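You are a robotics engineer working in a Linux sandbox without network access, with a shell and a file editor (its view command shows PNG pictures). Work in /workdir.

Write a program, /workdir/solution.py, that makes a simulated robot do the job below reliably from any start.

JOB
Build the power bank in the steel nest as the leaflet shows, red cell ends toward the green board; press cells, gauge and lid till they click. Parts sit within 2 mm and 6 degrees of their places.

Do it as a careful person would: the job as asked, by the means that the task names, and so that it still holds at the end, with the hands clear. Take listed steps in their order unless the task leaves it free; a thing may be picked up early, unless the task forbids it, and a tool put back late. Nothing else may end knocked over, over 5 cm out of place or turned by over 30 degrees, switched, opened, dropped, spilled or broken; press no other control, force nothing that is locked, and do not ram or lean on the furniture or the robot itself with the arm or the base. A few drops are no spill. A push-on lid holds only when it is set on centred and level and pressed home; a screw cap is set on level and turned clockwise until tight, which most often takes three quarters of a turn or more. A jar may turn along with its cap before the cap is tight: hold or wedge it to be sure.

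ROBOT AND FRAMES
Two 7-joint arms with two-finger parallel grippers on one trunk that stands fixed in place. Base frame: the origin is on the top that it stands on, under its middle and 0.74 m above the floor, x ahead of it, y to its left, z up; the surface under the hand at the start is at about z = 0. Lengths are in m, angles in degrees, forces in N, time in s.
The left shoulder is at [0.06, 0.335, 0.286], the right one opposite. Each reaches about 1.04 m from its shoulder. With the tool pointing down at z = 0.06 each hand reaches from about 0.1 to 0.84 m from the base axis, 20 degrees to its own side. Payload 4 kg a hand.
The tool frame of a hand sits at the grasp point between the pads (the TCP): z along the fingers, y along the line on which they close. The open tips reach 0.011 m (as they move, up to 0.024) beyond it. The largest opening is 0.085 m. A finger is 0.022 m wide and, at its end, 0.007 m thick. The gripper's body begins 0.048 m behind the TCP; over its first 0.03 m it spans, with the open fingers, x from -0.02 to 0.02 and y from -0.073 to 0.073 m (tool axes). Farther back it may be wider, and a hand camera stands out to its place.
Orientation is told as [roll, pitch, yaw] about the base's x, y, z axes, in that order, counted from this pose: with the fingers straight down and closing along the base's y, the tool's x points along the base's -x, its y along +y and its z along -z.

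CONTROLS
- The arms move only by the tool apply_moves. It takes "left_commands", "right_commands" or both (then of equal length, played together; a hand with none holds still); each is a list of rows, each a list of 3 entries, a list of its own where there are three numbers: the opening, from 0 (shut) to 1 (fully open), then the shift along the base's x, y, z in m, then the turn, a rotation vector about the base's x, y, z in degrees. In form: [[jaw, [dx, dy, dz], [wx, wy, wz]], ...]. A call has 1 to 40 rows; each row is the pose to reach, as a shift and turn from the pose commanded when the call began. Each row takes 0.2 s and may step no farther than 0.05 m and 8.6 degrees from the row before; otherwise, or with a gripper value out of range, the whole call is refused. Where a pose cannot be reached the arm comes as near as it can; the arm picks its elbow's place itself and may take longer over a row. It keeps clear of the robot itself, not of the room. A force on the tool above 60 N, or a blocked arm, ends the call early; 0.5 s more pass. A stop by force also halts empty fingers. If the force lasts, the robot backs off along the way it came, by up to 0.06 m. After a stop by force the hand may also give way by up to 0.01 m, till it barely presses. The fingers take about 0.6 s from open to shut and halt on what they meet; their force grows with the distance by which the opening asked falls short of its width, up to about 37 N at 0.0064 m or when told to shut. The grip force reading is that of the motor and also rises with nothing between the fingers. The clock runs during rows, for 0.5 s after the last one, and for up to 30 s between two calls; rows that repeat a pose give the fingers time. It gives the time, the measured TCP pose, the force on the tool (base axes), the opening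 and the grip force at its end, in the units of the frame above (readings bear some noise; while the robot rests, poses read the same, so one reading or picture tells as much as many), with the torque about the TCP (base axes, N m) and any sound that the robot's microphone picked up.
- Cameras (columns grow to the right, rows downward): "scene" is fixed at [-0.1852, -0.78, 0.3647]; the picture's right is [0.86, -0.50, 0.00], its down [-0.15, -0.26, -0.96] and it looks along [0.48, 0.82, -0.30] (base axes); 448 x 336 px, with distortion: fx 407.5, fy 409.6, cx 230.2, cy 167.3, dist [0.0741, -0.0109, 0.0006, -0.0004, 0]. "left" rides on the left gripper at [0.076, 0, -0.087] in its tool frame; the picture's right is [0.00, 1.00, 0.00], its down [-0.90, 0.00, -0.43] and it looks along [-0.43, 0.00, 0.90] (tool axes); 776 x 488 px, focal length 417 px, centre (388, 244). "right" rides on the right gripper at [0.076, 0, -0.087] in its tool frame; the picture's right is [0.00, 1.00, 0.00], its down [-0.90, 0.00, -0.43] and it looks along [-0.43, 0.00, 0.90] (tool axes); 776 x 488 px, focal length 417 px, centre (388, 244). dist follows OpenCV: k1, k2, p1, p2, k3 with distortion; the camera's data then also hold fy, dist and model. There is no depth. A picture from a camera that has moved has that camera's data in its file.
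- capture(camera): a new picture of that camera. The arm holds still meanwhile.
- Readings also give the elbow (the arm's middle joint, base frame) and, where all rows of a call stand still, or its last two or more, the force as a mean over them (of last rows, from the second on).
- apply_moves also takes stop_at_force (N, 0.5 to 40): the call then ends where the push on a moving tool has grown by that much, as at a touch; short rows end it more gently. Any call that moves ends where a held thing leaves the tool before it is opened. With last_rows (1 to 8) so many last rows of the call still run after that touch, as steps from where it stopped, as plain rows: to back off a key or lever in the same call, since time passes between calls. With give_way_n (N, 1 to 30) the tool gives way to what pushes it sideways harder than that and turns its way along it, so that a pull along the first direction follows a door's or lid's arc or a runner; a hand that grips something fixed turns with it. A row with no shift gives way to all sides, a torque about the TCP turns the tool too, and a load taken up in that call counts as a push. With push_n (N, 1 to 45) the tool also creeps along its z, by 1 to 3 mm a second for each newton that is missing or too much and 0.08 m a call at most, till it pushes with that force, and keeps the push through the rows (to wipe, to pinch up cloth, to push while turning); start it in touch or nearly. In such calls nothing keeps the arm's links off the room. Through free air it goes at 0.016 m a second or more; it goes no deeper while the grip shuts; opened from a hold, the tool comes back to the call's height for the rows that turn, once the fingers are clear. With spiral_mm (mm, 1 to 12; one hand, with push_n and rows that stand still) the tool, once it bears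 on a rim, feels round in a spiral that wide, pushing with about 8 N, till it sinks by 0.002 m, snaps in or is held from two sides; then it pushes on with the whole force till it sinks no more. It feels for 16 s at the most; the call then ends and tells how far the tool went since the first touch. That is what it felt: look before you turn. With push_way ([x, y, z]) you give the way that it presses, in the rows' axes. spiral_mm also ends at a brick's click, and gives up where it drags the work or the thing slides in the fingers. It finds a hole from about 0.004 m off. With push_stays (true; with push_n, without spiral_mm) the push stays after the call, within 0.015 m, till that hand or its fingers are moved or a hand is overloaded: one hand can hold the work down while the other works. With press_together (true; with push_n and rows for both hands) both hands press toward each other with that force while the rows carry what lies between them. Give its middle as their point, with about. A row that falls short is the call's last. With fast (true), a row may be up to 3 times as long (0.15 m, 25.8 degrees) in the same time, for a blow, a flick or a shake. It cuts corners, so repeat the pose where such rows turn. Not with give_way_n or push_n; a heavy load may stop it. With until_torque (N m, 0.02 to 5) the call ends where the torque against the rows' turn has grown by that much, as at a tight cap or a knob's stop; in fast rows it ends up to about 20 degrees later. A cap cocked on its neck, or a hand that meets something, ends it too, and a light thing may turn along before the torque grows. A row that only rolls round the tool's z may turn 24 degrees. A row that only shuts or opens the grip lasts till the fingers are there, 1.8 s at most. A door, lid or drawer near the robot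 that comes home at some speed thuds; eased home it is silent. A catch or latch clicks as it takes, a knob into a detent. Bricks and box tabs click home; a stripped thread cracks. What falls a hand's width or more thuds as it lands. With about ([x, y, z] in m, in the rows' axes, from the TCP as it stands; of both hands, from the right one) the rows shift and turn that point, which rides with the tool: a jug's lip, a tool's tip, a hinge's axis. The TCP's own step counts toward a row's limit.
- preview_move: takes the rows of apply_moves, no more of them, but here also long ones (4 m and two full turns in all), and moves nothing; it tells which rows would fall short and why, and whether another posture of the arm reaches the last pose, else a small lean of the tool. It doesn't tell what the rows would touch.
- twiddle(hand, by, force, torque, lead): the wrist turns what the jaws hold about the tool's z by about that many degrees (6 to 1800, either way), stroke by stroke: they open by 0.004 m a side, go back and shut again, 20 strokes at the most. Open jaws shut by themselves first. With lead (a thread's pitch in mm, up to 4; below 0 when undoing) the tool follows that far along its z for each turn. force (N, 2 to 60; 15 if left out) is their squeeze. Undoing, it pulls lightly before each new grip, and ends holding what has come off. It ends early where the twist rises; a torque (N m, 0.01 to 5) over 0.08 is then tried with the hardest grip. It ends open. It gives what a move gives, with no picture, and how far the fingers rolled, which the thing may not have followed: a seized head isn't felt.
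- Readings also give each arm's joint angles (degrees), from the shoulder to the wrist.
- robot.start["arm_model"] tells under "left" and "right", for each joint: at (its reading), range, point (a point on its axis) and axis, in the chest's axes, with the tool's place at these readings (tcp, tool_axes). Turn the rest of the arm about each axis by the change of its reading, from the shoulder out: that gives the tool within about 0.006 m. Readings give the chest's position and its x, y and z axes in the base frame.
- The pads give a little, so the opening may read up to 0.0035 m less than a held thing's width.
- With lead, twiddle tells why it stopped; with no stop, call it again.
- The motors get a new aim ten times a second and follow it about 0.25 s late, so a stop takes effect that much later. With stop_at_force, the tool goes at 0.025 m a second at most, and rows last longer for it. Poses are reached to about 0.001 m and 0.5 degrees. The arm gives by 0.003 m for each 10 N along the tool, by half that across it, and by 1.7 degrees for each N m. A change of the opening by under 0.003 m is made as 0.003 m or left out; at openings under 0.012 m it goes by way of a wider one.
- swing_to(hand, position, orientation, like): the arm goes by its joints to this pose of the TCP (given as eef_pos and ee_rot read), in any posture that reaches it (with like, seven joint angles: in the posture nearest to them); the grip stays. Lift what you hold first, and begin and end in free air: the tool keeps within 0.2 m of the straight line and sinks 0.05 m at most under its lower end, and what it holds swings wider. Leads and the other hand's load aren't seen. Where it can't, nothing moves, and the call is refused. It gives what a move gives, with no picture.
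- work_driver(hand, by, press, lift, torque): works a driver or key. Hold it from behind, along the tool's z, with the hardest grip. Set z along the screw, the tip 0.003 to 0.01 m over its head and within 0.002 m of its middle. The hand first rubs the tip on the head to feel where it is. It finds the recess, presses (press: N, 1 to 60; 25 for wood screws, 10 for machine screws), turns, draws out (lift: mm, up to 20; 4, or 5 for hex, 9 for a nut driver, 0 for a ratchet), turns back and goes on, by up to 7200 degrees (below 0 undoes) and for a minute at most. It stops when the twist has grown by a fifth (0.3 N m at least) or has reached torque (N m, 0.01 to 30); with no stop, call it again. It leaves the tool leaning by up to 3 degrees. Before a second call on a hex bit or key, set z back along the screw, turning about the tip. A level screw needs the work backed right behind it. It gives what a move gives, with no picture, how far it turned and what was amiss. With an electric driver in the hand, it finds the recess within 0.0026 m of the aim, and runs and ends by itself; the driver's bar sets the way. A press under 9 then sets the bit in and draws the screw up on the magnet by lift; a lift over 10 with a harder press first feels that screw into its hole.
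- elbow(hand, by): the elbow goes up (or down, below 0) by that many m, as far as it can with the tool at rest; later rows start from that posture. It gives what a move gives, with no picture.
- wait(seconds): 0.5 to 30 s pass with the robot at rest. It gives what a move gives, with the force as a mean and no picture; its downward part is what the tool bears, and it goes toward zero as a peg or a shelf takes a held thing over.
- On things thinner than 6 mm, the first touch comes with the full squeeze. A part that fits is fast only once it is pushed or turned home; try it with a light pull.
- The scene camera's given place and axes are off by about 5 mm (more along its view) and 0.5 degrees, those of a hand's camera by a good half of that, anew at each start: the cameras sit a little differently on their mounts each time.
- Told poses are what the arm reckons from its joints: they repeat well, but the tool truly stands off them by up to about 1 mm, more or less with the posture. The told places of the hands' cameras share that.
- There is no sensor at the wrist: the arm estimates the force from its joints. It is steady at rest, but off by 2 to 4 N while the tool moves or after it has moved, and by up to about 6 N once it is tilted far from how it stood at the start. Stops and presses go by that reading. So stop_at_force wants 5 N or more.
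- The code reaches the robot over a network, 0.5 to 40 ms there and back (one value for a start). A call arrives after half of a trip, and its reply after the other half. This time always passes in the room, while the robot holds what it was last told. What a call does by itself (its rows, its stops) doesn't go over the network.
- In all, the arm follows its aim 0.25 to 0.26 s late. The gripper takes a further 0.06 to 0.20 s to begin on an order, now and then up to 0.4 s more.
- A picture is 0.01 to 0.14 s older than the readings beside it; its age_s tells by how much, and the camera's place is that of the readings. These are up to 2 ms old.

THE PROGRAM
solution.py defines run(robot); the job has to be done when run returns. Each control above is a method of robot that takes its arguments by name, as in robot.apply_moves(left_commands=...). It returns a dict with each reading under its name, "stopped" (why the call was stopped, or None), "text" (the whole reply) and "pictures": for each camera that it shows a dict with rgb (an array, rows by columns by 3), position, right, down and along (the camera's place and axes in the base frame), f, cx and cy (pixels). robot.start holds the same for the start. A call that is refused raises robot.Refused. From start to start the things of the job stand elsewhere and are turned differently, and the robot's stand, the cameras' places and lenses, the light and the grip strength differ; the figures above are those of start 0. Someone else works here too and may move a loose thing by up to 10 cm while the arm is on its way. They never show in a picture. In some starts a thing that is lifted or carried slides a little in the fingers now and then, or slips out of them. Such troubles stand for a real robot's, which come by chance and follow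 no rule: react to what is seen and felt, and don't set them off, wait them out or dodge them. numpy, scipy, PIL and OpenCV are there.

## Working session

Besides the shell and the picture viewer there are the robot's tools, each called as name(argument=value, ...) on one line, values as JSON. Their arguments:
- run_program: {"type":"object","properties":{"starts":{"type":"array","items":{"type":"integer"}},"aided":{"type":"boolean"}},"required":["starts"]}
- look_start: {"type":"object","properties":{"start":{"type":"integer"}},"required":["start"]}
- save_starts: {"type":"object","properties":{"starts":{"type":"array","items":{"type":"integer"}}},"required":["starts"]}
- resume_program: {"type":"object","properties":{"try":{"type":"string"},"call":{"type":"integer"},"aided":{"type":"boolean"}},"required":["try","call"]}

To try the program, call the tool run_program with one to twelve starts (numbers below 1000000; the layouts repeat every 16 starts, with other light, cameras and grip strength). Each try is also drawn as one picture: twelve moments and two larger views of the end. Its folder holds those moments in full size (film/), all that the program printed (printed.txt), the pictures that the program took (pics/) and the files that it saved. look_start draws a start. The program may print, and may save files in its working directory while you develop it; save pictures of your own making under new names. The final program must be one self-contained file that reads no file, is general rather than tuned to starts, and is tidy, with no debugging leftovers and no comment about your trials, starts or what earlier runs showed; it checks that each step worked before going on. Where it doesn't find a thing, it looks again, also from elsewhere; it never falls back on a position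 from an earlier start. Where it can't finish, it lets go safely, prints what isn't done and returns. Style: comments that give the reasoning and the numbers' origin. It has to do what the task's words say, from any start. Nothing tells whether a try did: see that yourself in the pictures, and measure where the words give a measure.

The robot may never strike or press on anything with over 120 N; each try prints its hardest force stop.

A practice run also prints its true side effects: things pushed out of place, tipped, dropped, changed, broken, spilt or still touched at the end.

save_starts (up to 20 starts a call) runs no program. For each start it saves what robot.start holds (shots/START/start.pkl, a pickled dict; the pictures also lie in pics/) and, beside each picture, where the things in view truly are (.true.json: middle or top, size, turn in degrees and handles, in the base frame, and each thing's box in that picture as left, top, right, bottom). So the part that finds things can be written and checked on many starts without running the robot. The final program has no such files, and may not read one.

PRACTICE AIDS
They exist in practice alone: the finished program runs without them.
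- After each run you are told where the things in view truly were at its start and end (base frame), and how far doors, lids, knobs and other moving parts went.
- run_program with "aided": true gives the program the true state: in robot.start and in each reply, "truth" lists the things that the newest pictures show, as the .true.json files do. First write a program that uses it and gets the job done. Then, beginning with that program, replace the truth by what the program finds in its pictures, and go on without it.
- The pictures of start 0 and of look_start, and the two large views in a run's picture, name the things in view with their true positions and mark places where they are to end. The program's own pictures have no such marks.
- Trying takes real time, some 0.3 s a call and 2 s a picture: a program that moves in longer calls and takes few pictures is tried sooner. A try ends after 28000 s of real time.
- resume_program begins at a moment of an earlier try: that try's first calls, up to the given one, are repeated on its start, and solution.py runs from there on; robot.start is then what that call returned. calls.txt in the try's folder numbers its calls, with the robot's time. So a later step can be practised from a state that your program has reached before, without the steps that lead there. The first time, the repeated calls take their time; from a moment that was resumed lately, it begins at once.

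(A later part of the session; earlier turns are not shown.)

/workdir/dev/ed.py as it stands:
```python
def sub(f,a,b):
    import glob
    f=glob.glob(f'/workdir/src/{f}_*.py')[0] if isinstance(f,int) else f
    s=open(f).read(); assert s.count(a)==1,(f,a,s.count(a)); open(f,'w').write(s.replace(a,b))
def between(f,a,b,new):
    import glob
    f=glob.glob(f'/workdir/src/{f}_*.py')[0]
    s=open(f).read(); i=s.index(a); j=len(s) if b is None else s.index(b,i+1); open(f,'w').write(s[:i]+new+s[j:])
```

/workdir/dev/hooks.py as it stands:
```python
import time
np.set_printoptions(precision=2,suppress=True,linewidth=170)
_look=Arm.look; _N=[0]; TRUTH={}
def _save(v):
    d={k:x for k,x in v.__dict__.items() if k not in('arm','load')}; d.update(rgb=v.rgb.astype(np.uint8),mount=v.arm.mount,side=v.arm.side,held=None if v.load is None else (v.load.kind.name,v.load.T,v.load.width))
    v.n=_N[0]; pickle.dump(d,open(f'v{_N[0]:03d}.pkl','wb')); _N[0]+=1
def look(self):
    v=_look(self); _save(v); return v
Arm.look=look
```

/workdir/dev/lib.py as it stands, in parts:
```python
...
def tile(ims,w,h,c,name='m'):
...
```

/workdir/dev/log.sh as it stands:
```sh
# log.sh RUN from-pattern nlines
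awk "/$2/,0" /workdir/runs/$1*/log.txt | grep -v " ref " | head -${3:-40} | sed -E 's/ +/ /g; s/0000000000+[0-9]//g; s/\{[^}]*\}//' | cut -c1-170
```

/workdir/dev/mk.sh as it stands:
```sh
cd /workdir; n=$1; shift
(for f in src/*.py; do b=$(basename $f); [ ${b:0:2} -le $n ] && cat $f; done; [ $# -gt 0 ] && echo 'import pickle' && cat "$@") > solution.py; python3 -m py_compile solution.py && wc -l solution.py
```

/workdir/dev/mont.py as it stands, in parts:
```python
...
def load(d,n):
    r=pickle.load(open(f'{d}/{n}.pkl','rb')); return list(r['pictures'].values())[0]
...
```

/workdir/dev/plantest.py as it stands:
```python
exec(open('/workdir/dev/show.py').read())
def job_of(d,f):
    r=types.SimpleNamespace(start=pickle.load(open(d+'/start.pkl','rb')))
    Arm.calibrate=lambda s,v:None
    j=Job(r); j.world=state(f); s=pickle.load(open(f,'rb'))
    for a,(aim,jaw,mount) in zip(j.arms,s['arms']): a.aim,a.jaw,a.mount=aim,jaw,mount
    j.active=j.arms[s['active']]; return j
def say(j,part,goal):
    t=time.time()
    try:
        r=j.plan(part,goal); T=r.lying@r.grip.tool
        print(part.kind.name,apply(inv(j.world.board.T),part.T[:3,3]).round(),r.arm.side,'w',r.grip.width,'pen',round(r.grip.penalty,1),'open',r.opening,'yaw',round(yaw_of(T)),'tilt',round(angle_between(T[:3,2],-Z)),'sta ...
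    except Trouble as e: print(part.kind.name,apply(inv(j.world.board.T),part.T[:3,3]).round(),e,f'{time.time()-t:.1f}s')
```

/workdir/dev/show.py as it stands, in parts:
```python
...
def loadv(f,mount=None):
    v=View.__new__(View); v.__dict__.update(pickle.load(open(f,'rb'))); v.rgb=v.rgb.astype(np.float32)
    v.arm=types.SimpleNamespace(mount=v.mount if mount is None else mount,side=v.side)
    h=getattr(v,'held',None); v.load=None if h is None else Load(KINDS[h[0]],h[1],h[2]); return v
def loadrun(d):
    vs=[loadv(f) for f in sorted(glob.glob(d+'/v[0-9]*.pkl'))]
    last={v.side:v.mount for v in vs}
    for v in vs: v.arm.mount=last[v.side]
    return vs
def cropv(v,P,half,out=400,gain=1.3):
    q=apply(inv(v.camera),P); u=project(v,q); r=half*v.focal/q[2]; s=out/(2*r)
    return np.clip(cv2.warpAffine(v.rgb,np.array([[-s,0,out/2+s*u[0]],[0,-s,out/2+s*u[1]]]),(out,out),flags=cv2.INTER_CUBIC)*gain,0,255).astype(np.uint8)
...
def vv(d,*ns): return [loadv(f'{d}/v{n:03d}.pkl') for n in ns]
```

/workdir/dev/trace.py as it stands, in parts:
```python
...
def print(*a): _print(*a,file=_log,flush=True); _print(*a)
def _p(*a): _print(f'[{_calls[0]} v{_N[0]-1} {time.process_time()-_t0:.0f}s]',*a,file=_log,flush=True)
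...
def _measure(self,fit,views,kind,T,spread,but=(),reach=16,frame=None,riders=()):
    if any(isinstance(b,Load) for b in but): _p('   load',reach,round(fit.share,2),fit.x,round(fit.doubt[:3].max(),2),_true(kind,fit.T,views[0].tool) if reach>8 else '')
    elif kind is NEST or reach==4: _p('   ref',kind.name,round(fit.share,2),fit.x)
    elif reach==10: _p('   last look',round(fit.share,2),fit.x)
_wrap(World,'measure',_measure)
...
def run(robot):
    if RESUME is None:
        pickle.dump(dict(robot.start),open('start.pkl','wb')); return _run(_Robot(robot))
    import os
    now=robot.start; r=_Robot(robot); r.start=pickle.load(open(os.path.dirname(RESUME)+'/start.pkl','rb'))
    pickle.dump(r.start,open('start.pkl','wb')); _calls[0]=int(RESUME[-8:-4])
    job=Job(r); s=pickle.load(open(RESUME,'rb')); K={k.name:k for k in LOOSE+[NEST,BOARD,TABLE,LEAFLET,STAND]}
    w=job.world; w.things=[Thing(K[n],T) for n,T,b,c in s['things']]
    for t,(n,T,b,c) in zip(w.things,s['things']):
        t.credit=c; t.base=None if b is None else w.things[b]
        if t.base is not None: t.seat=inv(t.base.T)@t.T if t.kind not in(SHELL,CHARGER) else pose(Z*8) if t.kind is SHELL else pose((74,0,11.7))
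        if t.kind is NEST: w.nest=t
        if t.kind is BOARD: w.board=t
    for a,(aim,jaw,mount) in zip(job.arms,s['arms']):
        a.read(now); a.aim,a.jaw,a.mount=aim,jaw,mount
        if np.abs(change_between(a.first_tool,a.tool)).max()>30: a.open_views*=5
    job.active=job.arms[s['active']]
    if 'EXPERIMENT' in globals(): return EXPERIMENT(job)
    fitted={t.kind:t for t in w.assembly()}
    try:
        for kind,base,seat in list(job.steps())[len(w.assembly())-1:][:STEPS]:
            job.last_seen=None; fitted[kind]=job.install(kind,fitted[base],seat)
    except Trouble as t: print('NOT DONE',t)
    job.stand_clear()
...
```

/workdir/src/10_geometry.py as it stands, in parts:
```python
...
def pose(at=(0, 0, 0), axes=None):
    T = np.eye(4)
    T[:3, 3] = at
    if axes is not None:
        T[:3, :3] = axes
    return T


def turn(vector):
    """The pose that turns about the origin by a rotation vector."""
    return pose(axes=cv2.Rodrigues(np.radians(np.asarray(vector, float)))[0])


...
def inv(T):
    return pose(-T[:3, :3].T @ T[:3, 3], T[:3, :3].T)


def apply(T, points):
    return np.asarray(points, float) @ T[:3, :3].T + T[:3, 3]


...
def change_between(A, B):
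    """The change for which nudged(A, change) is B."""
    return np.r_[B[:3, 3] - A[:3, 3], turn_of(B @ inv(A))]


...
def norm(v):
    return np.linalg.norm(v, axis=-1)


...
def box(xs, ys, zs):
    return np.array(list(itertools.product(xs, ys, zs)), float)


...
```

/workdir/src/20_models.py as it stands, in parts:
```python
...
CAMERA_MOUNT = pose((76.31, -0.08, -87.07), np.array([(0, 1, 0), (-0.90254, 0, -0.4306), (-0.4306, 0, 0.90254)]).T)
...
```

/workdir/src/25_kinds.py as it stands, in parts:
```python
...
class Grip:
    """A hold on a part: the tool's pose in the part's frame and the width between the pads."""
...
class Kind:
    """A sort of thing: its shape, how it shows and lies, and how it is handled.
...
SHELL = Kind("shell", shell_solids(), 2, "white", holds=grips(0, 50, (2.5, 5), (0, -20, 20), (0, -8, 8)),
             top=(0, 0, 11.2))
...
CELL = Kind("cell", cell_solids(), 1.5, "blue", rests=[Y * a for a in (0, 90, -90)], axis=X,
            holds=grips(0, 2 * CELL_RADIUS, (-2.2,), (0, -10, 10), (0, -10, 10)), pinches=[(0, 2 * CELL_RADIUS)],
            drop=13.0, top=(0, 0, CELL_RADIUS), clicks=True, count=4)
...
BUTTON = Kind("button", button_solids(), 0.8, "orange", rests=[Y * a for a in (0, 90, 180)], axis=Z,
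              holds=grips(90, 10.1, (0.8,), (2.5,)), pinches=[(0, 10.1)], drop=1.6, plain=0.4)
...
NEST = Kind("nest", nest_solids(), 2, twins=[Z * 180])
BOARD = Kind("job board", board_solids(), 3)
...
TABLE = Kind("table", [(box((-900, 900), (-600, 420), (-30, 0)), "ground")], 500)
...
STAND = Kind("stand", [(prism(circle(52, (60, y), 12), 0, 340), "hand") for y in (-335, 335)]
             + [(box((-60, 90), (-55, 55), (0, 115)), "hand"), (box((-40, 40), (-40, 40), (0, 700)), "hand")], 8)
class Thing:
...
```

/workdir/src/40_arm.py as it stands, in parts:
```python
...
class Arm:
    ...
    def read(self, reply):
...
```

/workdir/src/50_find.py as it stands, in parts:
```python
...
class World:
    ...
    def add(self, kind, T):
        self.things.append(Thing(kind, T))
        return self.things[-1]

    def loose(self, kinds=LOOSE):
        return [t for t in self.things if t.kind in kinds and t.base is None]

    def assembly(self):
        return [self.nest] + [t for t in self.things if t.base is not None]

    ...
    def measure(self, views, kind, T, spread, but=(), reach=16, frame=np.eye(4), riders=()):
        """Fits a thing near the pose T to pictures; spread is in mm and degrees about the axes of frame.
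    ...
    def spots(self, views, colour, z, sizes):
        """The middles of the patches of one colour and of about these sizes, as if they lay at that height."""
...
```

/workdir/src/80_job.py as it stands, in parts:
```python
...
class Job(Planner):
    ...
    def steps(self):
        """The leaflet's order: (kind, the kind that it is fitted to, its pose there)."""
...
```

```bash
cd /workdir && export OMP_NUM_THREADS=1 && cat > /tmp/e.py <<'E'
exec(open('/workdir/dev/ed.py').read())
between(25,"# In the board's frame: the table","# In the base frame",'''TABLE = Kind("table", [(box((-900, 900), (-600, 420), (-30, 0)), "ground")], 500)  # in the board's frame
# The leaflet's sheet leans back by 30 degrees from its front edge; the hands keep out of all that is under it.
SHEET = Kind("sheet", [(apply(pose(Z * 6.3) @ turn(X * 60), box((-210, 210), (0, 300), (-4, 0))), "white")], 6)
LEAFLET = Kind("leaflet", [(np.vstack([box((-214, 214), (-1, 230), (0, 6.3)), box((-214, 214), (149, 230), (268,))]),
                            "hand")], 8)
''')
between(50,"            self.board = self.add(BOARD, T)\n","    def find_nest",'''            self.board = self.add(BOARD, T)
            self.refit_board(views)
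        return T is not None

    def refit_board(self, views):
        """Measures the board, and the leaflet some 25 mm behind it; if that doesn't show, it gets room all round."""
        T = self.board.T = self.measure(views, BOARD, self.board.T, (1.5, 1.5, 0.7, 0.01, 0.01, 0.4), reach=8).T
        fit = self.measure(views, SHEET, T @ pose(170 * Y), (15, 4, 0.3, 0.01, 0.01, 0.8), reach=50, frame=T)
        places = [fit.T] if fit.share > 0.45 and fit.length > 600 else [T @ pose((x, 162, 0)) for x in (-28, 28)]
        self.things = [t for t in self.things if t.kind not in (TABLE, LEAFLET)]
        self.things += [Thing(TABLE, T)] + [Thing(LEAFLET, place) for place in places]

''')
E
python3 /tmp/e.py && cat > /tmp/a.py <<'E'
exec(open('/workdir/dev/plantest.py').read())
for d in ('runs/016_start1','runs/016_start8'):
    fs=sorted(glob.glob(d+'/state*.pkl')); vs=loadrun(d)[1:7]
    j=job_of(d,fs[-1]); j.world.refit_board(vs); F={t.kind:t for t in j.world.assembly()}
    print([apply(inv(j.world.board.T),t.T[:3,3]) for t in j.world.things if t.kind is LEAFLET])
    kind,base,seat=list(j.steps())[7]
    for p in j.world.loose([CELL]): say(j,p,F[base].T@seat)
    for p in j.world.loose([BUTTON]):
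        if d[-1]=='8':
          for s in (1,-1):
            p.T=j.world.board.T@pose((206,151.2,5.05))@turn(X*90*s); say(j,p,F[SHELL].T@pose((70,10,20)))
    j=job_of(d,fs[3]); j.world.refit_board(vs); F={t.kind:t for t in j.world.assembly()}
    kind,base,seat=list(j.steps())[3]
    for p in j.world.loose([kind]): 
        print(inv(j.world.board.T)@p.T); say(j,p,F[base].T@seat)
E
python3 /tmp/a.py; grep -A6 "===== red" runs/016_start1/log.txt | cut -c1-200
```

```text
[array([ 18.31, 166.12,  -0.23])]
cell [-180.  120.   17.] left w 18.12 pen 0 open 32.120000000000005 yaw -104 tilt 0 stage None tight 0.0 0.0s
[[ -0.3    0.62  -0.73 276.05]
 [  0.02  -0.76  -0.65  54.44]
 [ -0.96  -0.21   0.21   5.1 ]
 [  0.     0.     0.     1.  ]]
red plate [276.  54.   5.] left w 44.7 pen 4.3 open 58.7 yaw -51 tilt 31 stage (array([213., -84.,  16.]), 0) tight 11.9 2.3s
[array([  0.38, 169.54,   0.21])]
cell [-147.  135.   17.] left w 18.12 pen 0 open 32.120000000000005 yaw 81 tilt 0 stage None tight 0.0 0.0s
cell [-148. -112.   17.] left w 18.12 pen 0 open 32.120000000000005 yaw 25 tilt 0 stage None tight 0.0 0.0s
button [206. 151.   5.] left w 10.1 pen 16.1 open 24.1 yaw 0 tilt 22 stage (array([393., -64.,  13.]), 90) tight 2.6 2.7s
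button [206. 151.   5.] left w 10.1 pen 16.1 open 24.1 yaw 0 tilt 22 stage (array([393., -64.,  13.]), 90) tight 14.2 2.3s
[[ -0.19   0.98   0.01 242.32]
 [ -0.98  -0.19  -0.01  33.51]
 [ -0.    -0.01   1.    17.13]
 [  0.     0.     0.     1.  ]]
red plate [242.  34.  17.] left w 3 pen 0 open 17 yaw -101 tilt 1 stage None tight 0.0 0.0s
[201 v29 45s] ===== red plate
[209 v31 45s]    fits 1 [(792, 0.8, 74)]
[209 v31 45s]    fits 11 [(786, 0.8, 103), (783, 0.8, 103), (782, 0.81, 103), (738, 0.8, 76), (710, 0.79, 76)]
[209 v31 46s] seen red plate at [ 366.9 -338.8    8.6] in nest [274.8   61.3    1.73] [  84.3   48.3 -123.9] left true-est [ 0.1 -0.2 -0.6] yaw -103.0 tilt 100
[209 v31 48s] plan left w 44.7 pen 2.6 open 58.7 yaw -230 tilt 39 stage [213.54 -64.06  18.4 ]
[214 v32 48s]    last look 0.85 [ 0.02 -0.06  0.23 -0.16 -0.13  0.09]
[221 v32 48s]    lower () {'force': 5, 'step': 5} short 0.49 F [-0.8 -0.3  1. ] open 58.9 
```

```bash
cd /workdir && export OMP_NUM_THREADS=1 && cat > /tmp/e.py <<'E'
exec(open('/workdir/dev/ed.py').read())
between(70,"            if len(cover) and cover.max() > 0.15:","class Plan:",'''            if len(cover) and cover.max() > 0.15:
                off = spots[free] - middle
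                for pull in (0, -1, 1):  # the part in the pads' middle, or toward either edge
                    best = np.argmax(cover / cover.max() - 0.002 * norm(off) + 0.04 * pull * off @ turn(Y * now)[:3, 0])
                    penalty = 1.5 / cover[best] + 0.02 * abs(lean) + abs(pull) + DETOUR * abs(then) / 90
                    for side in (1, -1):
                        yield Grip(apply(frame, middle + off[best]), yaw + 90 - 90 * side, width, side * tilt,
                                   penalty), rest


''')
E
python3 /tmp/e.py && python3 /tmp/a.py | grep -v "^ *\[" ; bash dev/mk.sh 99 dev/hooks.py dev/trace.py
```

```text
cell [-180.  120.   17.] left w 18.12 pen 0 open 32.120000000000005 yaw -104 tilt 0 stage None tight 0.0 0.1s
red plate [276.  54.   5.] left w 44.7 pen 4.3 open 58.7 yaw -51 tilt 31 stage (array([213., -84.,  16.]), 0) tight 11.9 4.2s
cell [-147.  135.   17.] left w 18.12 pen 0 open 32.120000000000005 yaw 81 tilt 0 stage None tight 0.0 0.0s
cell [-148. -112.   17.] left w 18.12 pen 0 open 32.120000000000005 yaw 25 tilt 0 stage None tight 0.0 0.0s
button [206. 151.   5.] left w 10.1 pen 17.1 open 24.1 yaw 0 tilt 22 stage (array([393., -64.,  13.]), 90) tight 0.0 4.9s
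button [206. 151.   5.] left w 10.1 pen 17.1 open 24.1 yaw 0 tilt 22 stage (array([393., -64.,  13.]), 90) tight 1.0 3.8s
red plate [242.  34.  17.] left w 3 pen 0 open 17 yaw -101 tilt 1 stage None tight 0.0 0.0s
1761 solution.py<string>:1328: RuntimeWarning: divide by zero encountered in scalar divide
```

```bash
cd /workdir && export OMP_NUM_THREADS=1 && cat > /tmp/e.py <<'E'
exec(open('/workdir/dev/ed.py').read())
between(70,"            if len(cover) and cover.max() > 0.15:","class Plan:",'''            off, cover = spots[free][cover > 0.15] - middle, cover[cover > 0.15]
            for pull in (0, -1, 1) if len(cover) else ():  # the part in the pads' middle, or toward either edge
                best = np.argmax(cover / cover.max() - 0.002 * norm(off) + 0.04 * pull * off @ turn(Y * now)[:3, 0])
                penalty = 1.5 / cover[best] + 0.02 * abs(lean) + abs(pull) + DETOUR * abs(then) / 90
                for side in (1, -1):
                    yield Grip(apply(frame, middle + off[best]), yaw + 90 - 90 * side, width, side * tilt, penalty), rest


''')
sub('/workdir/dev/trace.py',"LOOSE+[NEST,BOARD,TABLE,LEAFLET,STAND]}","LOOSE+[NEST,BOARD,TABLE,LEAFLET,STAND,SHEET]}")
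sub('/workdir/dev/trace.py',"    elif reach==10:","    elif kind in (SHEET,BOARD): _p('  ',kind.name,round(fit.share,2),int(fit.length),fit.x)\n    elif reach==10:")
E
python3 /tmp/e.py && python3 /tmp/a.py | grep -v "^ *\[" | tail -3; bash dev/mk.sh 99 dev/hooks.py dev/trace.py
```

```text
button [206. 151.   5.] left w 10.1 pen 17.1 open 24.1 yaw 0 tilt 22 stage (array([393., -64.,  13.]), 90) tight 0.0 4.5s
button [206. 151.   5.] left w 10.1 pen 17.1 open 24.1 yaw 0 tilt 22 stage (array([393., -64.,  13.]), 90) tight 1.0 3.6s
red plate [242.  34.  17.] left w 3 pen 0 open 17 yaw -101 tilt 1 stage None tight 0.0 0.0s
1760 solution.py
```

run_program(starts=[8,14,1], aided=true)

```text
start 8: the program ran to its end; ended at 1630 s after 1130 calls; force stops 0; side effects: none; picture: runs/017_start8/film.png
truly, at the start (base frame, m): power bank shell middle [0.411, -0.064, 0.016], turned -90.0 degrees; black contact plate middle [0.317, -0.227, 0.017], turned -65.0 degrees; yellow contact plate middle [0.426, -0.261, 0.017], turned -18.0 degrees; red contact plate middle [0.347, -0.306, 0.017], turned 170.0 degrees; charger board middle [0.258, -0.229, 0.02], turned 0.0 degrees; push button middle [0.465, -0.27, 0.005], turned 90.0 degrees; round cell middle [0.409, 0.131, 0.017], turned -90.0 degrees; round cell middle [0.313, 0.105, 0.017], turned 55.0 degrees; round cell middle [0.45, 0.084, 0.017], turned 81.0 degrees; charge gauge middle [0.288, -0.299, 0.02], turned -90.0 degrees; power bank lid middle [0.208, -0.064, 0.014], turned -90.0 degrees; power bank leaflet middle [0.58, -0.064, 0.133], turned -90.0 degrees; assembly nest middle [0.305, -0.064, 0.015], turned -90.0 degrees; battery job board middle [0.313, -0.064, 0.008], turned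 -90.0 degrees
truly, at the end (base frame, m): power bank shell middle [0.305, -0.065, 0.024], turned -90.0 degrees; yellow contact plate middle [0.305, -0.048, 0.026], turned 90.0 degrees; red contact plate middle [0.305, -0.118, 0.026], turned -90.0 degrees; charger board middle [0.304, -0.139, 0.032], turned -90.0 degrees; push button middle [0.371, -0.099, 0.013], turned 86.0 degrees; round cell middle [0.294, -0.012, 0.027], turned -90.0 degrees; round cell middle [0.316, -0.012, 0.027], turned -90.0 degrees; round cell middle [0.316, -0.082, 0.027], turned -90.0 degrees; round cell middle [0.294, -0.082, 0.027], turned -90.0 degrees; charge gauge middle [0.297, -0.132, 0.033], turned -90.0 degrees; power bank lid middle [0.208, -0.064, 0.014], turned -90.0 degrees; assembly nest middle [0.305, -0.065, 0.015], turned -90.0 degrees; battery job board middle [0.313, -0.064, 0.008], turned -90.0 degrees; power bank leaflet middle [0.58, -0.064, 0.133], turned -90.0 degrees
gauge: the gauge stopped 3.1 mm above its seat
gauge: the gauge stopped 3.0 mm above its seat
button: stopped in row 3 (left hand): the held thing left the tool; the commanded pose is now the measured one
button: stopped in row 3 (left hand): the held thing left the tool; the commanded pose is now the measured one
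button: the fingers didn't close on the button
button: stopped in row 4 (right hand): the held thing left the tool; the commanded pose is now the measured one
Not done: the button couldn't be fitted.

start 14: the program ran to its end; ended at 1144 s after 813 calls; force stops 0; side effects: none; picture: runs/017_start14/film.png
truly, at the start (base frame, m): power bank shell middle [0.411, -0.064, 0.016], turned -90.0 degrees; black contact plate middle [0.318, -0.215, 0.017], turned -128.0 degrees; yellow contact plate middle [0.448, -0.275, 0.017], turned -106.0 degrees; red contact plate middle [0.357, -0.33, 0.017], turned 51.0 degrees; charger board middle [0.258, -0.229, 0.02], turned 0.0 degrees; push button middle [0.152, -0.243, 0.005], turned -90.0 degrees; round cell middle [0.452, 0.111, 0.017], turned 79.0 degrees; round cell middle [0.349, 0.131, 0.017], turned 90.0 degrees; round cell middle [0.289, 0.131, 0.017], turned 90.0 degrees; round cell middle [0.294, 0.295, 0.009], turned 32.0 degrees; charge gauge middle [0.288, -0.299, 0.02], turned -90.0 degrees; power bank lid middle [0.195, 0.141, 0.014], turned -110.0 degrees; power bank leaflet middle [0.58, -0.064, 0.133], turned -90.0 degrees; assembly nest middle [0.305, -0.064, 0.015], turned -90.0 degrees; battery job board middle [0.313, -0.064, 0.008], turned -90.0 degrees
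truly, at the end (base frame, m): power bank shell middle [0.305, -0.063, 0.024], turned -90.0 degrees; yellow contact plate middle [0.305, -0.046, 0.026], turned 90.0 degrees; red contact plate middle [0.305, -0.116, 0.026], turned -90.0 degrees; charger board middle [0.258, -0.229, 0.02], turned 0.0 degrees; push button middle [0.152, -0.243, 0.005], turned -90.0 degrees; round cell middle [0.316, -0.011, 0.027], turned -90.0 degrees; round cell middle [0.294, -0.011, 0.027], turned -90.0 degrees; round cell middle [0.316, -0.081, 0.027], turned -90.0 degrees; round cell middle [0.294, -0.081, 0.027], turned -90.0 degrees; charge gauge middle [0.288, -0.299, 0.02], turned -90.0 degrees; power bank lid middle [0.195, 0.141, 0.014], turned -110.0 degrees; assembly nest middle [0.305, -0.064, 0.015], turned -90.0 degrees; battery job board middle [0.313, -0.064, 0.008], turned -90.0 degrees; power bank leaflet middle [0.58, -0.064, 0.133], turned -90.0 degrees
charger board: the fingers didn't close on the charger board
charger board: the fingers didn't close on the charger board
charger board: the fingers didn't close on the charger board
charger board: the fingers didn't close on the charger board
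charger board: the fingers didn't close on the charger board
charger board: the fingers didn't close on the charger board
charger board: the fingers didn't close on the charger board
charger board: the fingers didn't close on the charger board
charger board: the fingers didn't close on the charger board
charger board: the fingers didn't close on the charger board
charger board: the fingers didn't close on the charger board
charger board: the fingers didn't close on the charger board
charger board: the fingers didn't close on the charger board
charger board: the fingers didn't close on the charger board
charger board: the fingers didn't close on the charger board
charger board: the fingers didn't close on the charger board
Not done: the charger board couldn't be fitted.

start 1: the program ran to its end; ended at 1062 s after 761 calls; force stops 0; side effects: none; picture: runs/017_start1/film.png
truly, at the start (base frame, m): power bank shell middle [0.411, -0.064, 0.016], turned -90.0 degrees; black contact plate middle [0.404, -0.187, 0.017], turned -54.0 degrees; yellow contact plate middle [0.347, -0.232, 0.017], turned -156.0 degrees; red contact plate middle [0.367, -0.339, 0.008], turned -103.0 degrees; charger board middle [0.258, -0.229, 0.02], turned 0.0 degrees; push button middle [0.204, -0.237, 0.014], turned 24.0 degrees; round cell middle [0.433, 0.116, 0.017], turned -105.0 degrees; round cell middle [0.349, 0.131, 0.017], turned 90.0 degrees; round cell middle [0.289, 0.131, 0.017], turned 90.0 degrees; round cell middle [0.371, 0.22, 0.014], turned 102.0 degrees; charge gauge middle [0.288, -0.299, 0.02], turned -90.0 degrees; power bank lid middle [0.154, 0.04, 0.012], turned -109.0 degrees; power bank leaflet middle [0.576, -0.084, 0.133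], turned -91.0 degrees; assembly nest middle [0.305, -0.064, 0.015], turned -90.0 degrees; battery job board middle [0.313, -0.064, 0.008], turned -90.0 degrees
truly, at the end (base frame, m): power bank shell middle [0.305, -0.065, 0.024], turned -90.0 degrees; black contact plate middle [0.305, 0.023, 0.026], turned 90.0 degrees; yellow contact plate middle [0.305, -0.047, 0.026], turned 90.0 degrees; red contact plate middle [0.305, -0.117, 0.026], turned -90.0 degrees; charger board middle [0.306, -0.138, 0.032], turned -90.0 degrees; push button middle [0.318, -0.131, 0.035], turned 26.0 degrees; round cell middle [0.316, -0.082, 0.027], turned -90.0 degrees; round cell middle [0.294, -0.012, 0.027], turned -90.0 degrees; round cell middle [0.316, -0.012, 0.027], turned -90.0 degrees; round cell middle [0.294, -0.082, 0.027], turned -90.0 degrees; charge gauge middle [0.299, -0.131, 0.033], turned -88.0 degrees; power bank lid middle [0.154, 0.04, 0.012], turned -109.0 degrees; assembly nest middle [0.305, -0.065, 0.015], turned -90.0 degrees; battery job board middle [0.313, -0.064, 0.008], turned -90.0 degrees; power bank leaflet middle [0.576, -0.084, 0.133], turned -91.0 degrees
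lid: the fingers can't get at the lid
lid: the fingers can't get at the lid
lid: the fingers can't get at the lid
lid: the fingers can't get at the lid
lid: the fingers can't get at the lid
lid: the fingers can't get at the lid
lid: the fingers can't get at the lid
lid: the fingers can't get at the lid
lid: the fingers can't get at the lid
lid: the fingers can't get at the lid
lid: the fingers can't get at the lid
lid: the fingers can't get at the lid
lid: the fingers can't get at the lid
lid: the fingers can't get at the lid
lid: the fingers can't get at the lid
lid: the fingers can't get at the lid
Not done: the lid couldn't be fitted.
```

```bash
cd /workdir; bash dev/log.sh 017_start14 "===== charger" 22; echo; bash dev/log.sh 017_start1/ "===== lid" 6; ls runs/017_start14/state* runs/017_start1/state* runs/017_start8/state* | xargs -n1 basename | tr '\n' ' '
```

```text
[492 v63 80s] ===== charger board
[503 v65 81s] fits 1 [(798, 0.51, 1)]
[503 v65 82s] fits 8 [(797, 0.51, 1), (796, 0.51, 1), (153, 0.38, 175), (148, 0.4, 175), (117, 0.31, 175)]
[503 v65 83s] seen charger board at [ 258.1 -228.9 24.7] in nest [165.93 -46.77 15.81] [ 0. 0. 90.1] left true-est [-0.1 -0.1 -8.6] yaw 0.0 tilt 0
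[503 v65 83s] plan left w 29.66 pen 0 open 43.66 yaw -180 tilt 0 stage None
[506 v66 83s] last look 0.52 [ 0.05 -0.12 0.28 -0.17 0.52 -0. ]
[514 v66 83s] lower ()  short -0.12 F [0.2 1.2 0.6] open 43.2 
charger board: the fingers didn't close on the charger board
[523 v68 83s] fits 1 [(1142, 0.7, 0)]
[523 v68 84s] fits 10 [(1144, 0.7, 0), (1140, 0.7, 0), (216, 0.4, 179), (216, 0.4, 179), (212, 0.49, 176)]
[523 v68 85s] seen charger board at [ 258.2 -229.1 25.4] in nest [166.1 -46.67 16.49] [ 0. 0. 90.1] left true-est [-0.2 0.1 -9.3] yaw 0.0 tilt 0
[523 v68 85s] plan left w 29.66 pen 0 open 43.66 yaw -180 tilt 0 stage None
[526 v69 85s] last look 0.53 [-0.11 -0.05 0.09 -0.16 0.39 -0.17]
[533 v69 85s] lower ()  short -0.13 F [-0.5 0.7 -0.2] open 43.9 
charger board: the fingers didn't close on the charger board
[542 v71 85s] fits 1 [(1147, 0.7, 0)]
[542 v71 86s] fits 10 [(1155, 0.71, 0), (1146, 0.7, 0), (221, 0.41, 179), (220, 0.41, 179), (210, 0.48, 177)]
[542 v71 87s] seen charger board at [ 257.9 -229. 25.2] in nest [166.02 -46.99 16.37] [ 0. 0. 90.1] left true-est [ 0.1 -0. -9.2] yaw 0.0 tilt 0
[542 v71 87s] plan left w 29.66 pen 0 open 43.66 yaw -180 tilt 0 stage None
[545 v72 87s] last look 0.55 [ 0.33 -0.22 0.01 -0.14 0.43 -0.02]
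[553 v72 87s] lower ()  short 0.47 F [0.1 2. 0.1] open 43.9 
charger board: the fingers didn't close on the charger board

state0037.pkl state0078.pkl state0124.pkl state0170.pkl state0256.pkl state0327.pkl state0391.pkl state0456.pkl state0521.pkl state0562.pkl state0621.pkl state0660.pkl state0034.pkl state0076.pkl state0126.pkl state0178.pkl state0229.pkl state0298.pkl state0361.pkl state0430.pkl state0492.pkl state0032.pkl state0073.pkl state0141.pkl state0190.pkl state0233.pkl state0296.pkl state0350.pkl state0417.pkl state0478.pkl state0517.pkl state0597.pkl awk: fatal: cannot open file `/workdir/runs/017_start1/*/log.txt' for reading: No such file or directory
```

```bash
cd /workdir && bash dev/log.sh 017_start8 "===== charger" 62
```

```text
[478 v64 87s] ===== charger board
[484 v66 87s] fits 1 [(985, 0.64, 1)]
[484 v66 88s] fits 8 [(985, 0.64, 1), (985, 0.64, 1), (168, 0.44, 177), (167, 0.44, 177), (139, 0.36, 177)]
[484 v66 89s] seen charger board at [ 257.4 -229.2 16.8] in nest [164.49 -47.1 8.59] [ 0. 0.1 90.1] left true-est [ 0.6 0.2 -0.7] yaw 0.0 tilt 0
[484 v66 89s] plan left w 29.66 pen 0 open 43.66 yaw -180 tilt 0 stage None
[487 v67 89s] last look 0.48 [ 0.42 -0.05 0.03 -0.24 0.36 -0.07]
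[495 v67 89s] lower ()  short -0.29 F [0.2 0.2 2.3] open 43.2 snap
[497 v67 89s] picked 29.6 -4.5
[504 v68 89s] load 8 0.4 [-0.14 0.05 0.18 -0.02 -0.59 -0.01] 0.22 
[504 v68 89s] load 30 0.35 [-1.61 0.01 0.62 0.04 -7.37 -0.08] 0.41 true-est [ 0.7 -0.5 0.6] yaw -90.0 tilt 1
[509 v68 90s] lower ()  short 0.24 F [-2.8 0. -0.1] open 29.6 
[517 v70 92s] fits 1 [(753, 0.57, 1)]
[517 v70 93s] fits 8 [(756, 0.57, 1), (753, 0.57, 1), (158, 0.46, 178), (158, 0.46, 178), (148, 0.41, 177)]
[517 v70 94s] seen charger board at [ 304.7 -138.7 28.2] in nest [74.65 -0.15 20.11] [ 0.1 -0.2 -0. ] left true-est [ 0.3 -0.2 -0.1] yaw -90.0 tilt 0
[517 v70 94s] DONE charger board
[517 v70 94s] ===== gauge
[523 v72 95s] fits 1 [(206, 0.63, 174)]
[523 v72 96s] fits 33 [(404, 0.64, 5), (402, 0.63, 5), (289, 0.53, 9), (280, 0.52, 6), (204, 0.62, 174)]
[523 v72 97s] seen gauge at [ 287.8 -298.7 16.2] in nest [234.64 -16.86 8.65] [ 7. -3.1 179.5] left true-est [ 0.3 0. -0.2] yaw -90.0 tilt 0
[523 v72 97s] plan left w 20 pen 0 open 34 yaw 90 tilt 5 stage None
[526 v73 97s] last look 0.81 [-0.13 0.06 -0.1 0.19 0.11 -0.05]
[534 v73 97s] lower ()  short -0.48 F [-1.9 0.5 0.6] open 33.7 
[536 v73 97s] picked 20.1 -4.8
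[541 v74 97s] load 8 0.56 [-0.22 -0.03 -0.01 -0.31 -0.23 0.22] 0.26 
[541 v74 97s] load 30 0.58 [-0.95 0.01 0.89 -0.69 -1.38 0.46] 0.78 true-est [ 1.4 -0.7 -0.3] yaw -90.0 tilt 5
[548 v74 98s] lower ()  short 2.61 F [-2.9 -0.8 5.9] open 20.1 
gauge: the gauge stopped 3.1 mm above its seat
[551 v75 98s] load 8 0.58 [-0.01 0. 0.04 -0.1 -0.12 0.09] 0.26 
[551 v75 98s] load 30 0.58 [-0.22 0.03 0.3 -0.28 -0.49 0.18] 0.79 true-est [ 0.9 -0.6 0.5] yaw -90.0 tilt 5
[558 v75 99s] lower ()  short 2.51 F [-0.1 0.9 5.9] open 20.1 
gauge: the gauge stopped 3.0 mm above its seat
[561 v76 99s] load 8 0.56 [-0.12 0.02 0.04 -0.14 -0.28 0.16] 0.26 
[561 v76 99s] load 30 0.58 [-0.73 0.05 0.79 -0.37 -1.31 0.33] 0.78 true-est [ 0.7 -0.4 -0.2] yaw -90.0 tilt 5
[568 v76 100s] lower ()  short 2.07 F [-2.6 1.5 4.1] open 20.1 
[576 v78 103s] fits 1 [(345, 0.63, 5)]
[576 v78 104s] fits 20 []
[576 v78 105s] seen gauge at [ 296.9 -131.5 30.1] in nest [67.29 -7.68 22.14] [ 0.1 -0.1 -0.2] left true-est [ 0.1 -0.5 -0.1] yaw -90.0 tilt 0
[588 v78 105s] lower (49.0,)  short 24.59 F [-1.6 0.6 4.3] open 0.0 snap
[597 v80 107s] fits 1 [(354, 0.71, 2)]
[597 v80 108s] fits 12 [(51, 0.43, 174)]
[597 v80 109s] seen gauge at [ 296.8 -131.7 28.4] in nest [67.25 -7.64 20.59] [ 0.2 -0.1 -0.6] left true-est [ 0.2 -0.3 0.6] yaw -90.0 tilt 0
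[597 v80 109s] DONE gauge
[597 v80 109s] ===== button
[610 v82 110s] fits 1 [(151, 0.63, 90)]
[610 v82 110s] fits 16 [(146, 0.61, 91), (146, 0.61, 91), (123, 0.55, 94), (122, 0.55, 94), (65, 0.39, 17)]
[610 v82 110s] seen button at [ 464.5 -270.7 4.6] in nest [206.18 160.17 -2.46] [-69.4 -69.1 -69.7] right true-est [0.5 0.7 0.4] yaw 90.0 tilt 90
[610 v82 115s] plan left w 10.1 pen 17.1 open 24.1 yaw -180 tilt 22 stage [392.82 -63.91 12.59]
[618 v83 115s] last look 0.53 [-0.73 0.39 -0.02 0. 0.1 0.07]
[626 v83 115s] lower ()  short 0.22 F [-1.7 0.3 1.3] open 24.5 snap
[628 v83 115s] picked 10.0 9.2
[634 v84 115s] load 8 0.4 [ 0.2 -0. 0.23 0. -0.19 -0. ] 0.26 
[634 v84 115s] load 30 0.64 [-2.71 0.01 4.34 -0.01 0.57 0.01] 1.29 true-est [ 3.9 -0.1 -4.1] yaw 92.0 tilt 90
[638 v84 115s] lower ()  short -0.55 F [-0.2 0.7 1.3] open 9.5 
[644 v84 115s] lower ()  short 4.75 F [-0.2 0.2 2.7] open 9.5 
[654 v86 117s] fits 1 [(161, 0.68, 99)]
[654 v86 118s] fits 16 [(169, 0.71, 84), (163, 0.69, 98), (163, 0.69, 98), (161, 0.68, 84), (80, 0.47, 162)]
[654 v86 118s] seen button at [393.1 -64. 13.9] in nest [-0.83 88.37 6.37] [-78.7 -69. -60.2] left true-est [-0.1 0. -0.9] yaw 90.0 tilt 90
[654 v86 119s] plan left w 10.1 pen 14.7 open 24.1 yaw -180 tilt 4 stage [392.84 -23.91 13.25]
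[657 v87 119s] last look 0.58 [-0.1 -0.05 -0.05 0. 0.08 0.02]
[664 v87 119s] lower ()  short 0.28 F [-1.8 0.5 1.6] open 24.5 
[666 v87 119s] picked 9.5 -7.9
[671 v88 119s] load 8 0.32 [-0.11 -0. -0.03 0. 0.03 -0. ] 0.28 
```

```bash
cd /workdir && sed -i 's#/workdir/runs/$1\*/log.txt#/workdir/runs/$1/log.txt#' dev/log.sh && bash dev/log.sh 017_start8 "^.671 " 75 | grep -v "fits 1 "; grep -E "seen .* left true" runs/017_start14/log.txt | head -5 | sed -E 's/ +/ /g' | cut -c1-170;  bash dev/log.sh 017_start1 "===== lid" 5
```

```text
[671 v88 119s] load 8 0.32 [-0.11 -0. -0.03 0. 0.03 -0. ] 0.28 
[671 v88 119s] load 30 0.63 [-4.69 0.01 8.24 -0. 12.48 -0.01] 1.29 true-est [ 4.6 0.1 -7.7] yaw 138.0 tilt 81
[676 v88 119s] lower ()  short -0.26 F [-1.8 -0.4 3. ] open 9.5 
[680 v88 119s] lower ()  short 6.24 F [-0.9 -1. 4.9] open 9.5 
[689 v90 122s] fits 16 [(153, 0.66, 85), (150, 0.65, 85), (145, 0.64, 98), (142, 0.63, 98), (79, 0.46, 162)]
[689 v90 122s] seen button at [393.7 -23.8 13.2] in nest [-40.86 89.14 6.48] [-68.3 -68.2 -70. ] left true-est [ 0.3 -0.2 -0.2] yaw 90.0 tilt 90
[689 v90 124s] plan left w 10.1 pen 14.9 open 24.1 yaw -180 tilt 0 stage [392.82 -63.91 13.18]
[692 v91 124s] last look 0.64 [ 0.04 0.09 -0.02 -0. 0.04 0.03]
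[700 v91 124s] lower ()  short 0.04 F [-2.2 1.2 3.1] open 24.5 
[702 v91 124s] picked 9.5 -6.3
[707 v92 124s] load 8 0.48 [-0.1 0.01 -0.02 0. -0.07 0.01] 0.27 
[707 v92 124s] load 30 0.71 [-5.08 0.02 8.61 0. 4.52 -0. ] 1.22 true-est [ 6. 0.5 -8.3] yaw 90.0 tilt 90
[712 v92 124s] lower ()  short -0.0 F [-1.5 0.4 3.4] open 9.5 
[714 v92 124s] lower ()  short 7.2 F [-1.3 0.4 3.6] open 9.5 
[723 v94 127s] fits 16 [(161, 0.69, 84), (159, 0.68, 84), (157, 0.67, 98), (156, 0.67, 98), (79, 0.46, 163)]
[723 v94 127s] seen button at [392.8 -63.7 13.5] in nest [-1.23 88.54 7.03] [-77.9 -68. -59.7] left true-est [ 0.2 -0.3 -0.5] yaw 90.0 tilt 90
[723 v94 128s] plan left w 10.1 pen 14.7 open 24.1 yaw -180 tilt 4 stage [ 392.79 -103.91 12.9 ]
[726 v95 128s] last look 0.59 [ 0.04 0.01 -0.07 -0. 0.12 -0.02]
[734 v95 128s] lower ()  short 0.47 F [-2.8 -0.5 1.5] open 24.5 
[736 v95 128s] picked 9.5 -7.1
[741 v96 128s] load 8 0.34 [-0.05 -0. -0.01 0. 0.05 -0. ] 0.28 
[741 v96 128s] load 30 0.68 [-4.61 0. 8.3 0. 12.44 -0.01] 1.25 true-est [ 4.8 0.4 -8.2] yaw 128.0 tilt 81
[745 v96 128s] lower ()  short -0.38 F [-2.3 0.6 1.8] open 9.5 
[748 v96 128s] lower ()  short 5.82 F [-2.9 0.5 4.1] open 9.5 
[757 v98 131s] fits 16 [(154, 0.66, 84), (154, 0.66, 84), (146, 0.64, 98), (144, 0.64, 98), (82, 0.46, 163)]
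[757 v98 131s] seen button at [ 393.3 -104.2 12.6] in nest [39.17 89.1 6.23] [-68. -68.6 -70.2] left true-est [0.7 0.2 0.4] yaw 90.0 tilt 90
[757 v98 133s] plan left w 10.1 pen 14.9 open 24.1 yaw -180 tilt 0 stage [392.82 -63.91 12.63]
[760 v99 133s] last look 0.65 [ 0.13 -0.19 -0.05 0. 0.02 0.06]
[768 v99 133s] lower ()  short -0.08 F [-0.6 -0.5 1.5] open 24.0 
[770 v99 133s] picked 9.5 -5.2
[775 v100 133s] load 8 0.48 [-0.07 -0. -0.02 0. -0.02 0. ] 0.27 
[775 v100 133s] load 30 0.69 [-4.57 -0.02 7.78 0. 4.68 -0. ] 1.22 true-est [ 5.7 -0.2 -8. ] yaw 90.0 tilt 90
[779 v100 133s] lower ()  short -0.24 F [-0.3 -0.5 2. ] open 9.5 
[785 v100 133s] lower ()  short 4.96 F [-1.7 -1.3 3.1] open 9.5 
[794 v102 136s] fits 16 [(162, 0.69, 84), (162, 0.69, 84), (157, 0.68, 99), (154, 0.67, 99), (79, 0.47, 162)]
[794 v102 136s] seen button at [393.4 -63.6 12.9] in nest [-1.45 88.92 6.42] [-67.9 -68.6 -69.9] left true-est [ 0.6 -0.4 0.1] yaw 90.0 tilt 90
[794 v102 138s] plan left w 10.1 pen 14.9 open 24.1 yaw -180 tilt 0 stage [ 392.79 -103.91 12.92]
[797 v103 138s] last look 0.64 [ 0.08 -0.11 -0.02 -0. 0.06 -0. ]
[805 v103 138s] lower ()  short 0.59 F [-1.9 -1.8 2.5] open 23.599999999999998 
[807 v103 138s] picked 9.5 -6.0
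[812 v104 138s] load 8 0.47 [-0.08 -0.01 -0.02 -0. -0.02 -0. ] 0.27 
[812 v104 138s] load 30 0.69 [-4.69 -0.02 7.98 -0. 4.72 -0.01] 1.23 true-est [ 5.9 0.1 -8.8] yaw 90.0 tilt 90
[816 v104 138s] lower ()  short 0.1 F [-1.8 -0.1 2.3] open 9.5 
[821 v104 138s] lower ()  short 4.6 F [-2.8 -1.2 3.2] open 9.5 
[830 v106 140s] fits 16 [(164, 0.69, 85), (160, 0.68, 84), (155, 0.67, 98), (155, 0.67, 98), (80, 0.46, 162)]
[830 v106 141s] seen button at [ 393.2 -104.3 13. ] in nest [39.3 88.71 6.6 ] [-67.9 -68.5 -70. ] left true-est [ 0.8 0.3 -0. ] yaw 90.0 tilt 90
[830 v106 142s] plan left w 10.1 pen 14.9 open 24.1 yaw -180 tilt 0 stage [392.82 -63.91 13.03]
[833 v107 143s] last look 0.64 [-0.27 -0.03 -0.02 -0. 0.06 0.05]
[841 v107 143s] lower ()  short 0.29 F [-1.9 -1.1 2.5] open 24.8 
[843 v107 143s] picked 10.0 -4.8
[848 v108 143s] load 8 0.47 [-0.37 -0. -0.12 -0. 0.03 0.01] 0.27 
[848 v108 143s] load 30 0.71 [-4.71 -0.02 7.33 -0. 5.14 -0. ] 1.18 true-est [ 5.7 0.2 -8.4] yaw 91.0 tilt 90
[853 v108 143s] lower ()  short 0.01 F [-1.8 0.4 1.9] open 9.5 
[860 v108 143s] lower ()  short 4.01 F [-2.6 -2.1 2.9] open 9.5 
[869 v110 145s] fits 16 [(157, 0.67, 84), (157, 0.67, 84), (150, 0.65, 99), (144, 0.64, 99), (75, 0.45, 163)]
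[869 v110 146s] seen button at [393.6 -63.5 13.6] in nest [-1.32 89.23 6.98] [-78.5 -67.5 -59.1] left true-est [ 0.4 0.5 -0.6] yaw 90.0 tilt 90
[869 v110 147s] plan left w 10.1 pen 14.7 open 24.1 yaw -180 tilt 4 stage [ 392.79 -103.91 12.95]
[872 v111 147s] last look 0.57 [-0.03 -0.05 -0.04 0. 0.02 0. ]
[880 v111 147s] lower ()  short -0.04 F [-1.7 -0.8 3.2] open 24.8 
[882 v111 147s] picked 9.5 -8.3
[887 v112 147s] load 8 0.34 [-0.16 -0. -0.05 0. 0.03 -0. ] 0.28 
[887 v112 147s] load 30 0.67 [-4.93 -0.01 8.54 -0. 12.84 -0.01] 1.25 true-est [ 5.6 0.4 -7.6] yaw 131.0 tilt 82
[891 v112 147s] lower ()  short 0.19 F [-2.7 0.7 2.5] open 9.5 
[895 v112 147s] lower ()  short 6.29 F [-1.8 1.2 2.5] open 9.5 
[904 v114 150s] fits 16 [(151, 0.65, 84), (144, 0.63, 84), (141, 0.63, 98), (141, 0.63, 99), (81, 0.46, 161)]
[904 v114 150s] seen button at [ 393.3 -104.1 13.4] in nest [39.29 88.82 6.78] [-68.1 -68.2 -70.2] left true-est [ 0.7 0.1 -0.4] yaw 90.0 tilt 90
[904 v114 152s] plan left w 10.1 pen 14.9 open 24.1 yaw -180 tilt 0 stage [392.82 -63.91 13.42]
[907 v115 152s] last look 0.61 [-0.09 -0.17 -0.03 -0. 0.07 0.06]
[503 v65 83s] seen charger board at [ 258.1 -228.9 24.7] in nest [165.93 -46.77 15.81] [ 0. 0. 90.1] left true-est [-0.1 -0.1 -8.6] yaw 0.0 tilt 0
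[523 v68 85s] seen charger board at [ 258.2 -229.1 25.4] in nest [166.1 -46.67 16.49] [ 0. 0. 90.1] left true-est [-0.2 0.1 -9.3] yaw 0.0 tilt 0
[542 v71 87s] seen charger board at [ 257.9 -229. 25.2] in nest [166.02 -46.99 16.37] [ 0. 0. 90.1] left true-est [ 0.1 -0. -9.2] yaw 0.0 tilt 0
[562 v74 89s] seen charger board at [ 258.1 -228.9 25.1] in nest [165.98 -46.77 16.25] [ 0. 0. 90.1] left true-est [-0.1 -0.1 -9. ] yaw 0.0 tilt 0
[582 v77 92s] seen charger board at [ 258. -229.1 25.1] in nest [166.17 -46.85 16.22] [ 0. 0. 90.1] left true-est [-0. 0.1 -9. ] yaw 0.0 tilt 0
[660 v86 105s] ===== lid
[670 v88 106s] fits 1 [(1599, 0.92, 7)]
[670 v88 106s] fits 6 [(1598, 0.92, 7), (1597, 0.92, 7), (1340, 0.76, 7), (998, 0.61, 10)]
[670 v88 107s] seen lid at [155. 39.5 5.7] in nest [-104.06 -150.08 -2.15] [ 6.8 1.1 -19.1] left true-est [-0.2 0.5 0.4] yaw -109.0 tilt 7
lid: the fingers can't get at the lid
```

```bash
cd /workdir && export OMP_NUM_THREADS=1 && cat > /tmp/a.py <<'E'
exec(open('/workdir/dev/plantest.py').read())
d='runs/017_start8'; ims=[]
for n in (84,92,89,90,91,93):
    v=vv(d,n)[0]
    P=(v.tool@v.load.T)[:3,3] if v.load else np.array([393.7,-23.8,13.]) if n<93 else np.array([393,-63.9,13.])
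    ims.append(cropv(v,P,13,400,1.2))
tile(ims,400,400,3)
d=json.load(open('shots/8/pics/000_scene.true.json')); d=d if isinstance(d,list) else d.get('things',d)
print([t for t in d if 'button' in t['name']])
for r in ('017_start14','017_start8','017_start1','016_start1'):
    for side in('left','right'):
        ms=[change_between(CAMERA_MOUNT,v.mount).round(2) for v in [loadv(f) for f in sorted(glob.glob(f'runs/{r}/v[0-9]*.pkl'))] if v.side==side]
        print(r,side,len(ms),*( [ms[0],ms[-1]] if ms else []))
E
python3 /tmp/a.py
```

```text
[{'name': 'push button', 'centre': [0.465, -0.27, 0.005], 'size': [0.01, 0.01, 0.012], 'yaw': 90.0, 'tilt': 90, 'foot_top_z': [-0.001, 0.011]}]
017_start14 left 53 [-3.75  1.35  7.9  -0.24 -0.03 -0.03] [-3.64  1.41 -0.66 -0.17 -0.11 -0.04]
017_start14 right 59 [ 0.28  0.1   0.58  0.03 -0.04  0.11] [ 0.29  0.14  0.59  0.05 -0.05  0.11]
017_start8 left 128 [ 2.06  0.27 -5.54  0.03  0.16 -0.26] [ 1.99  0.25 -5.61  0.04  0.21 -0.27]
017_start8 right 14 [-3.47  0.66  2.49  0.09  0.12 -0.1 ] [-3.47  0.67  2.43  0.09  0.14 -0.1 ]
017_start1 left 119 [-3.    0.79  3.33 -0.13 -0.07  0.18] [-3.    0.78  3.33 -0.14 -0.07  0.18]
017_start1 right 0
016_start1 left 98 [-3.    0.79  3.33 -0.13 -0.07  0.18] [-3.    0.79  3.34 -0.13 -0.07  0.18]
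016_start1 right 0
```

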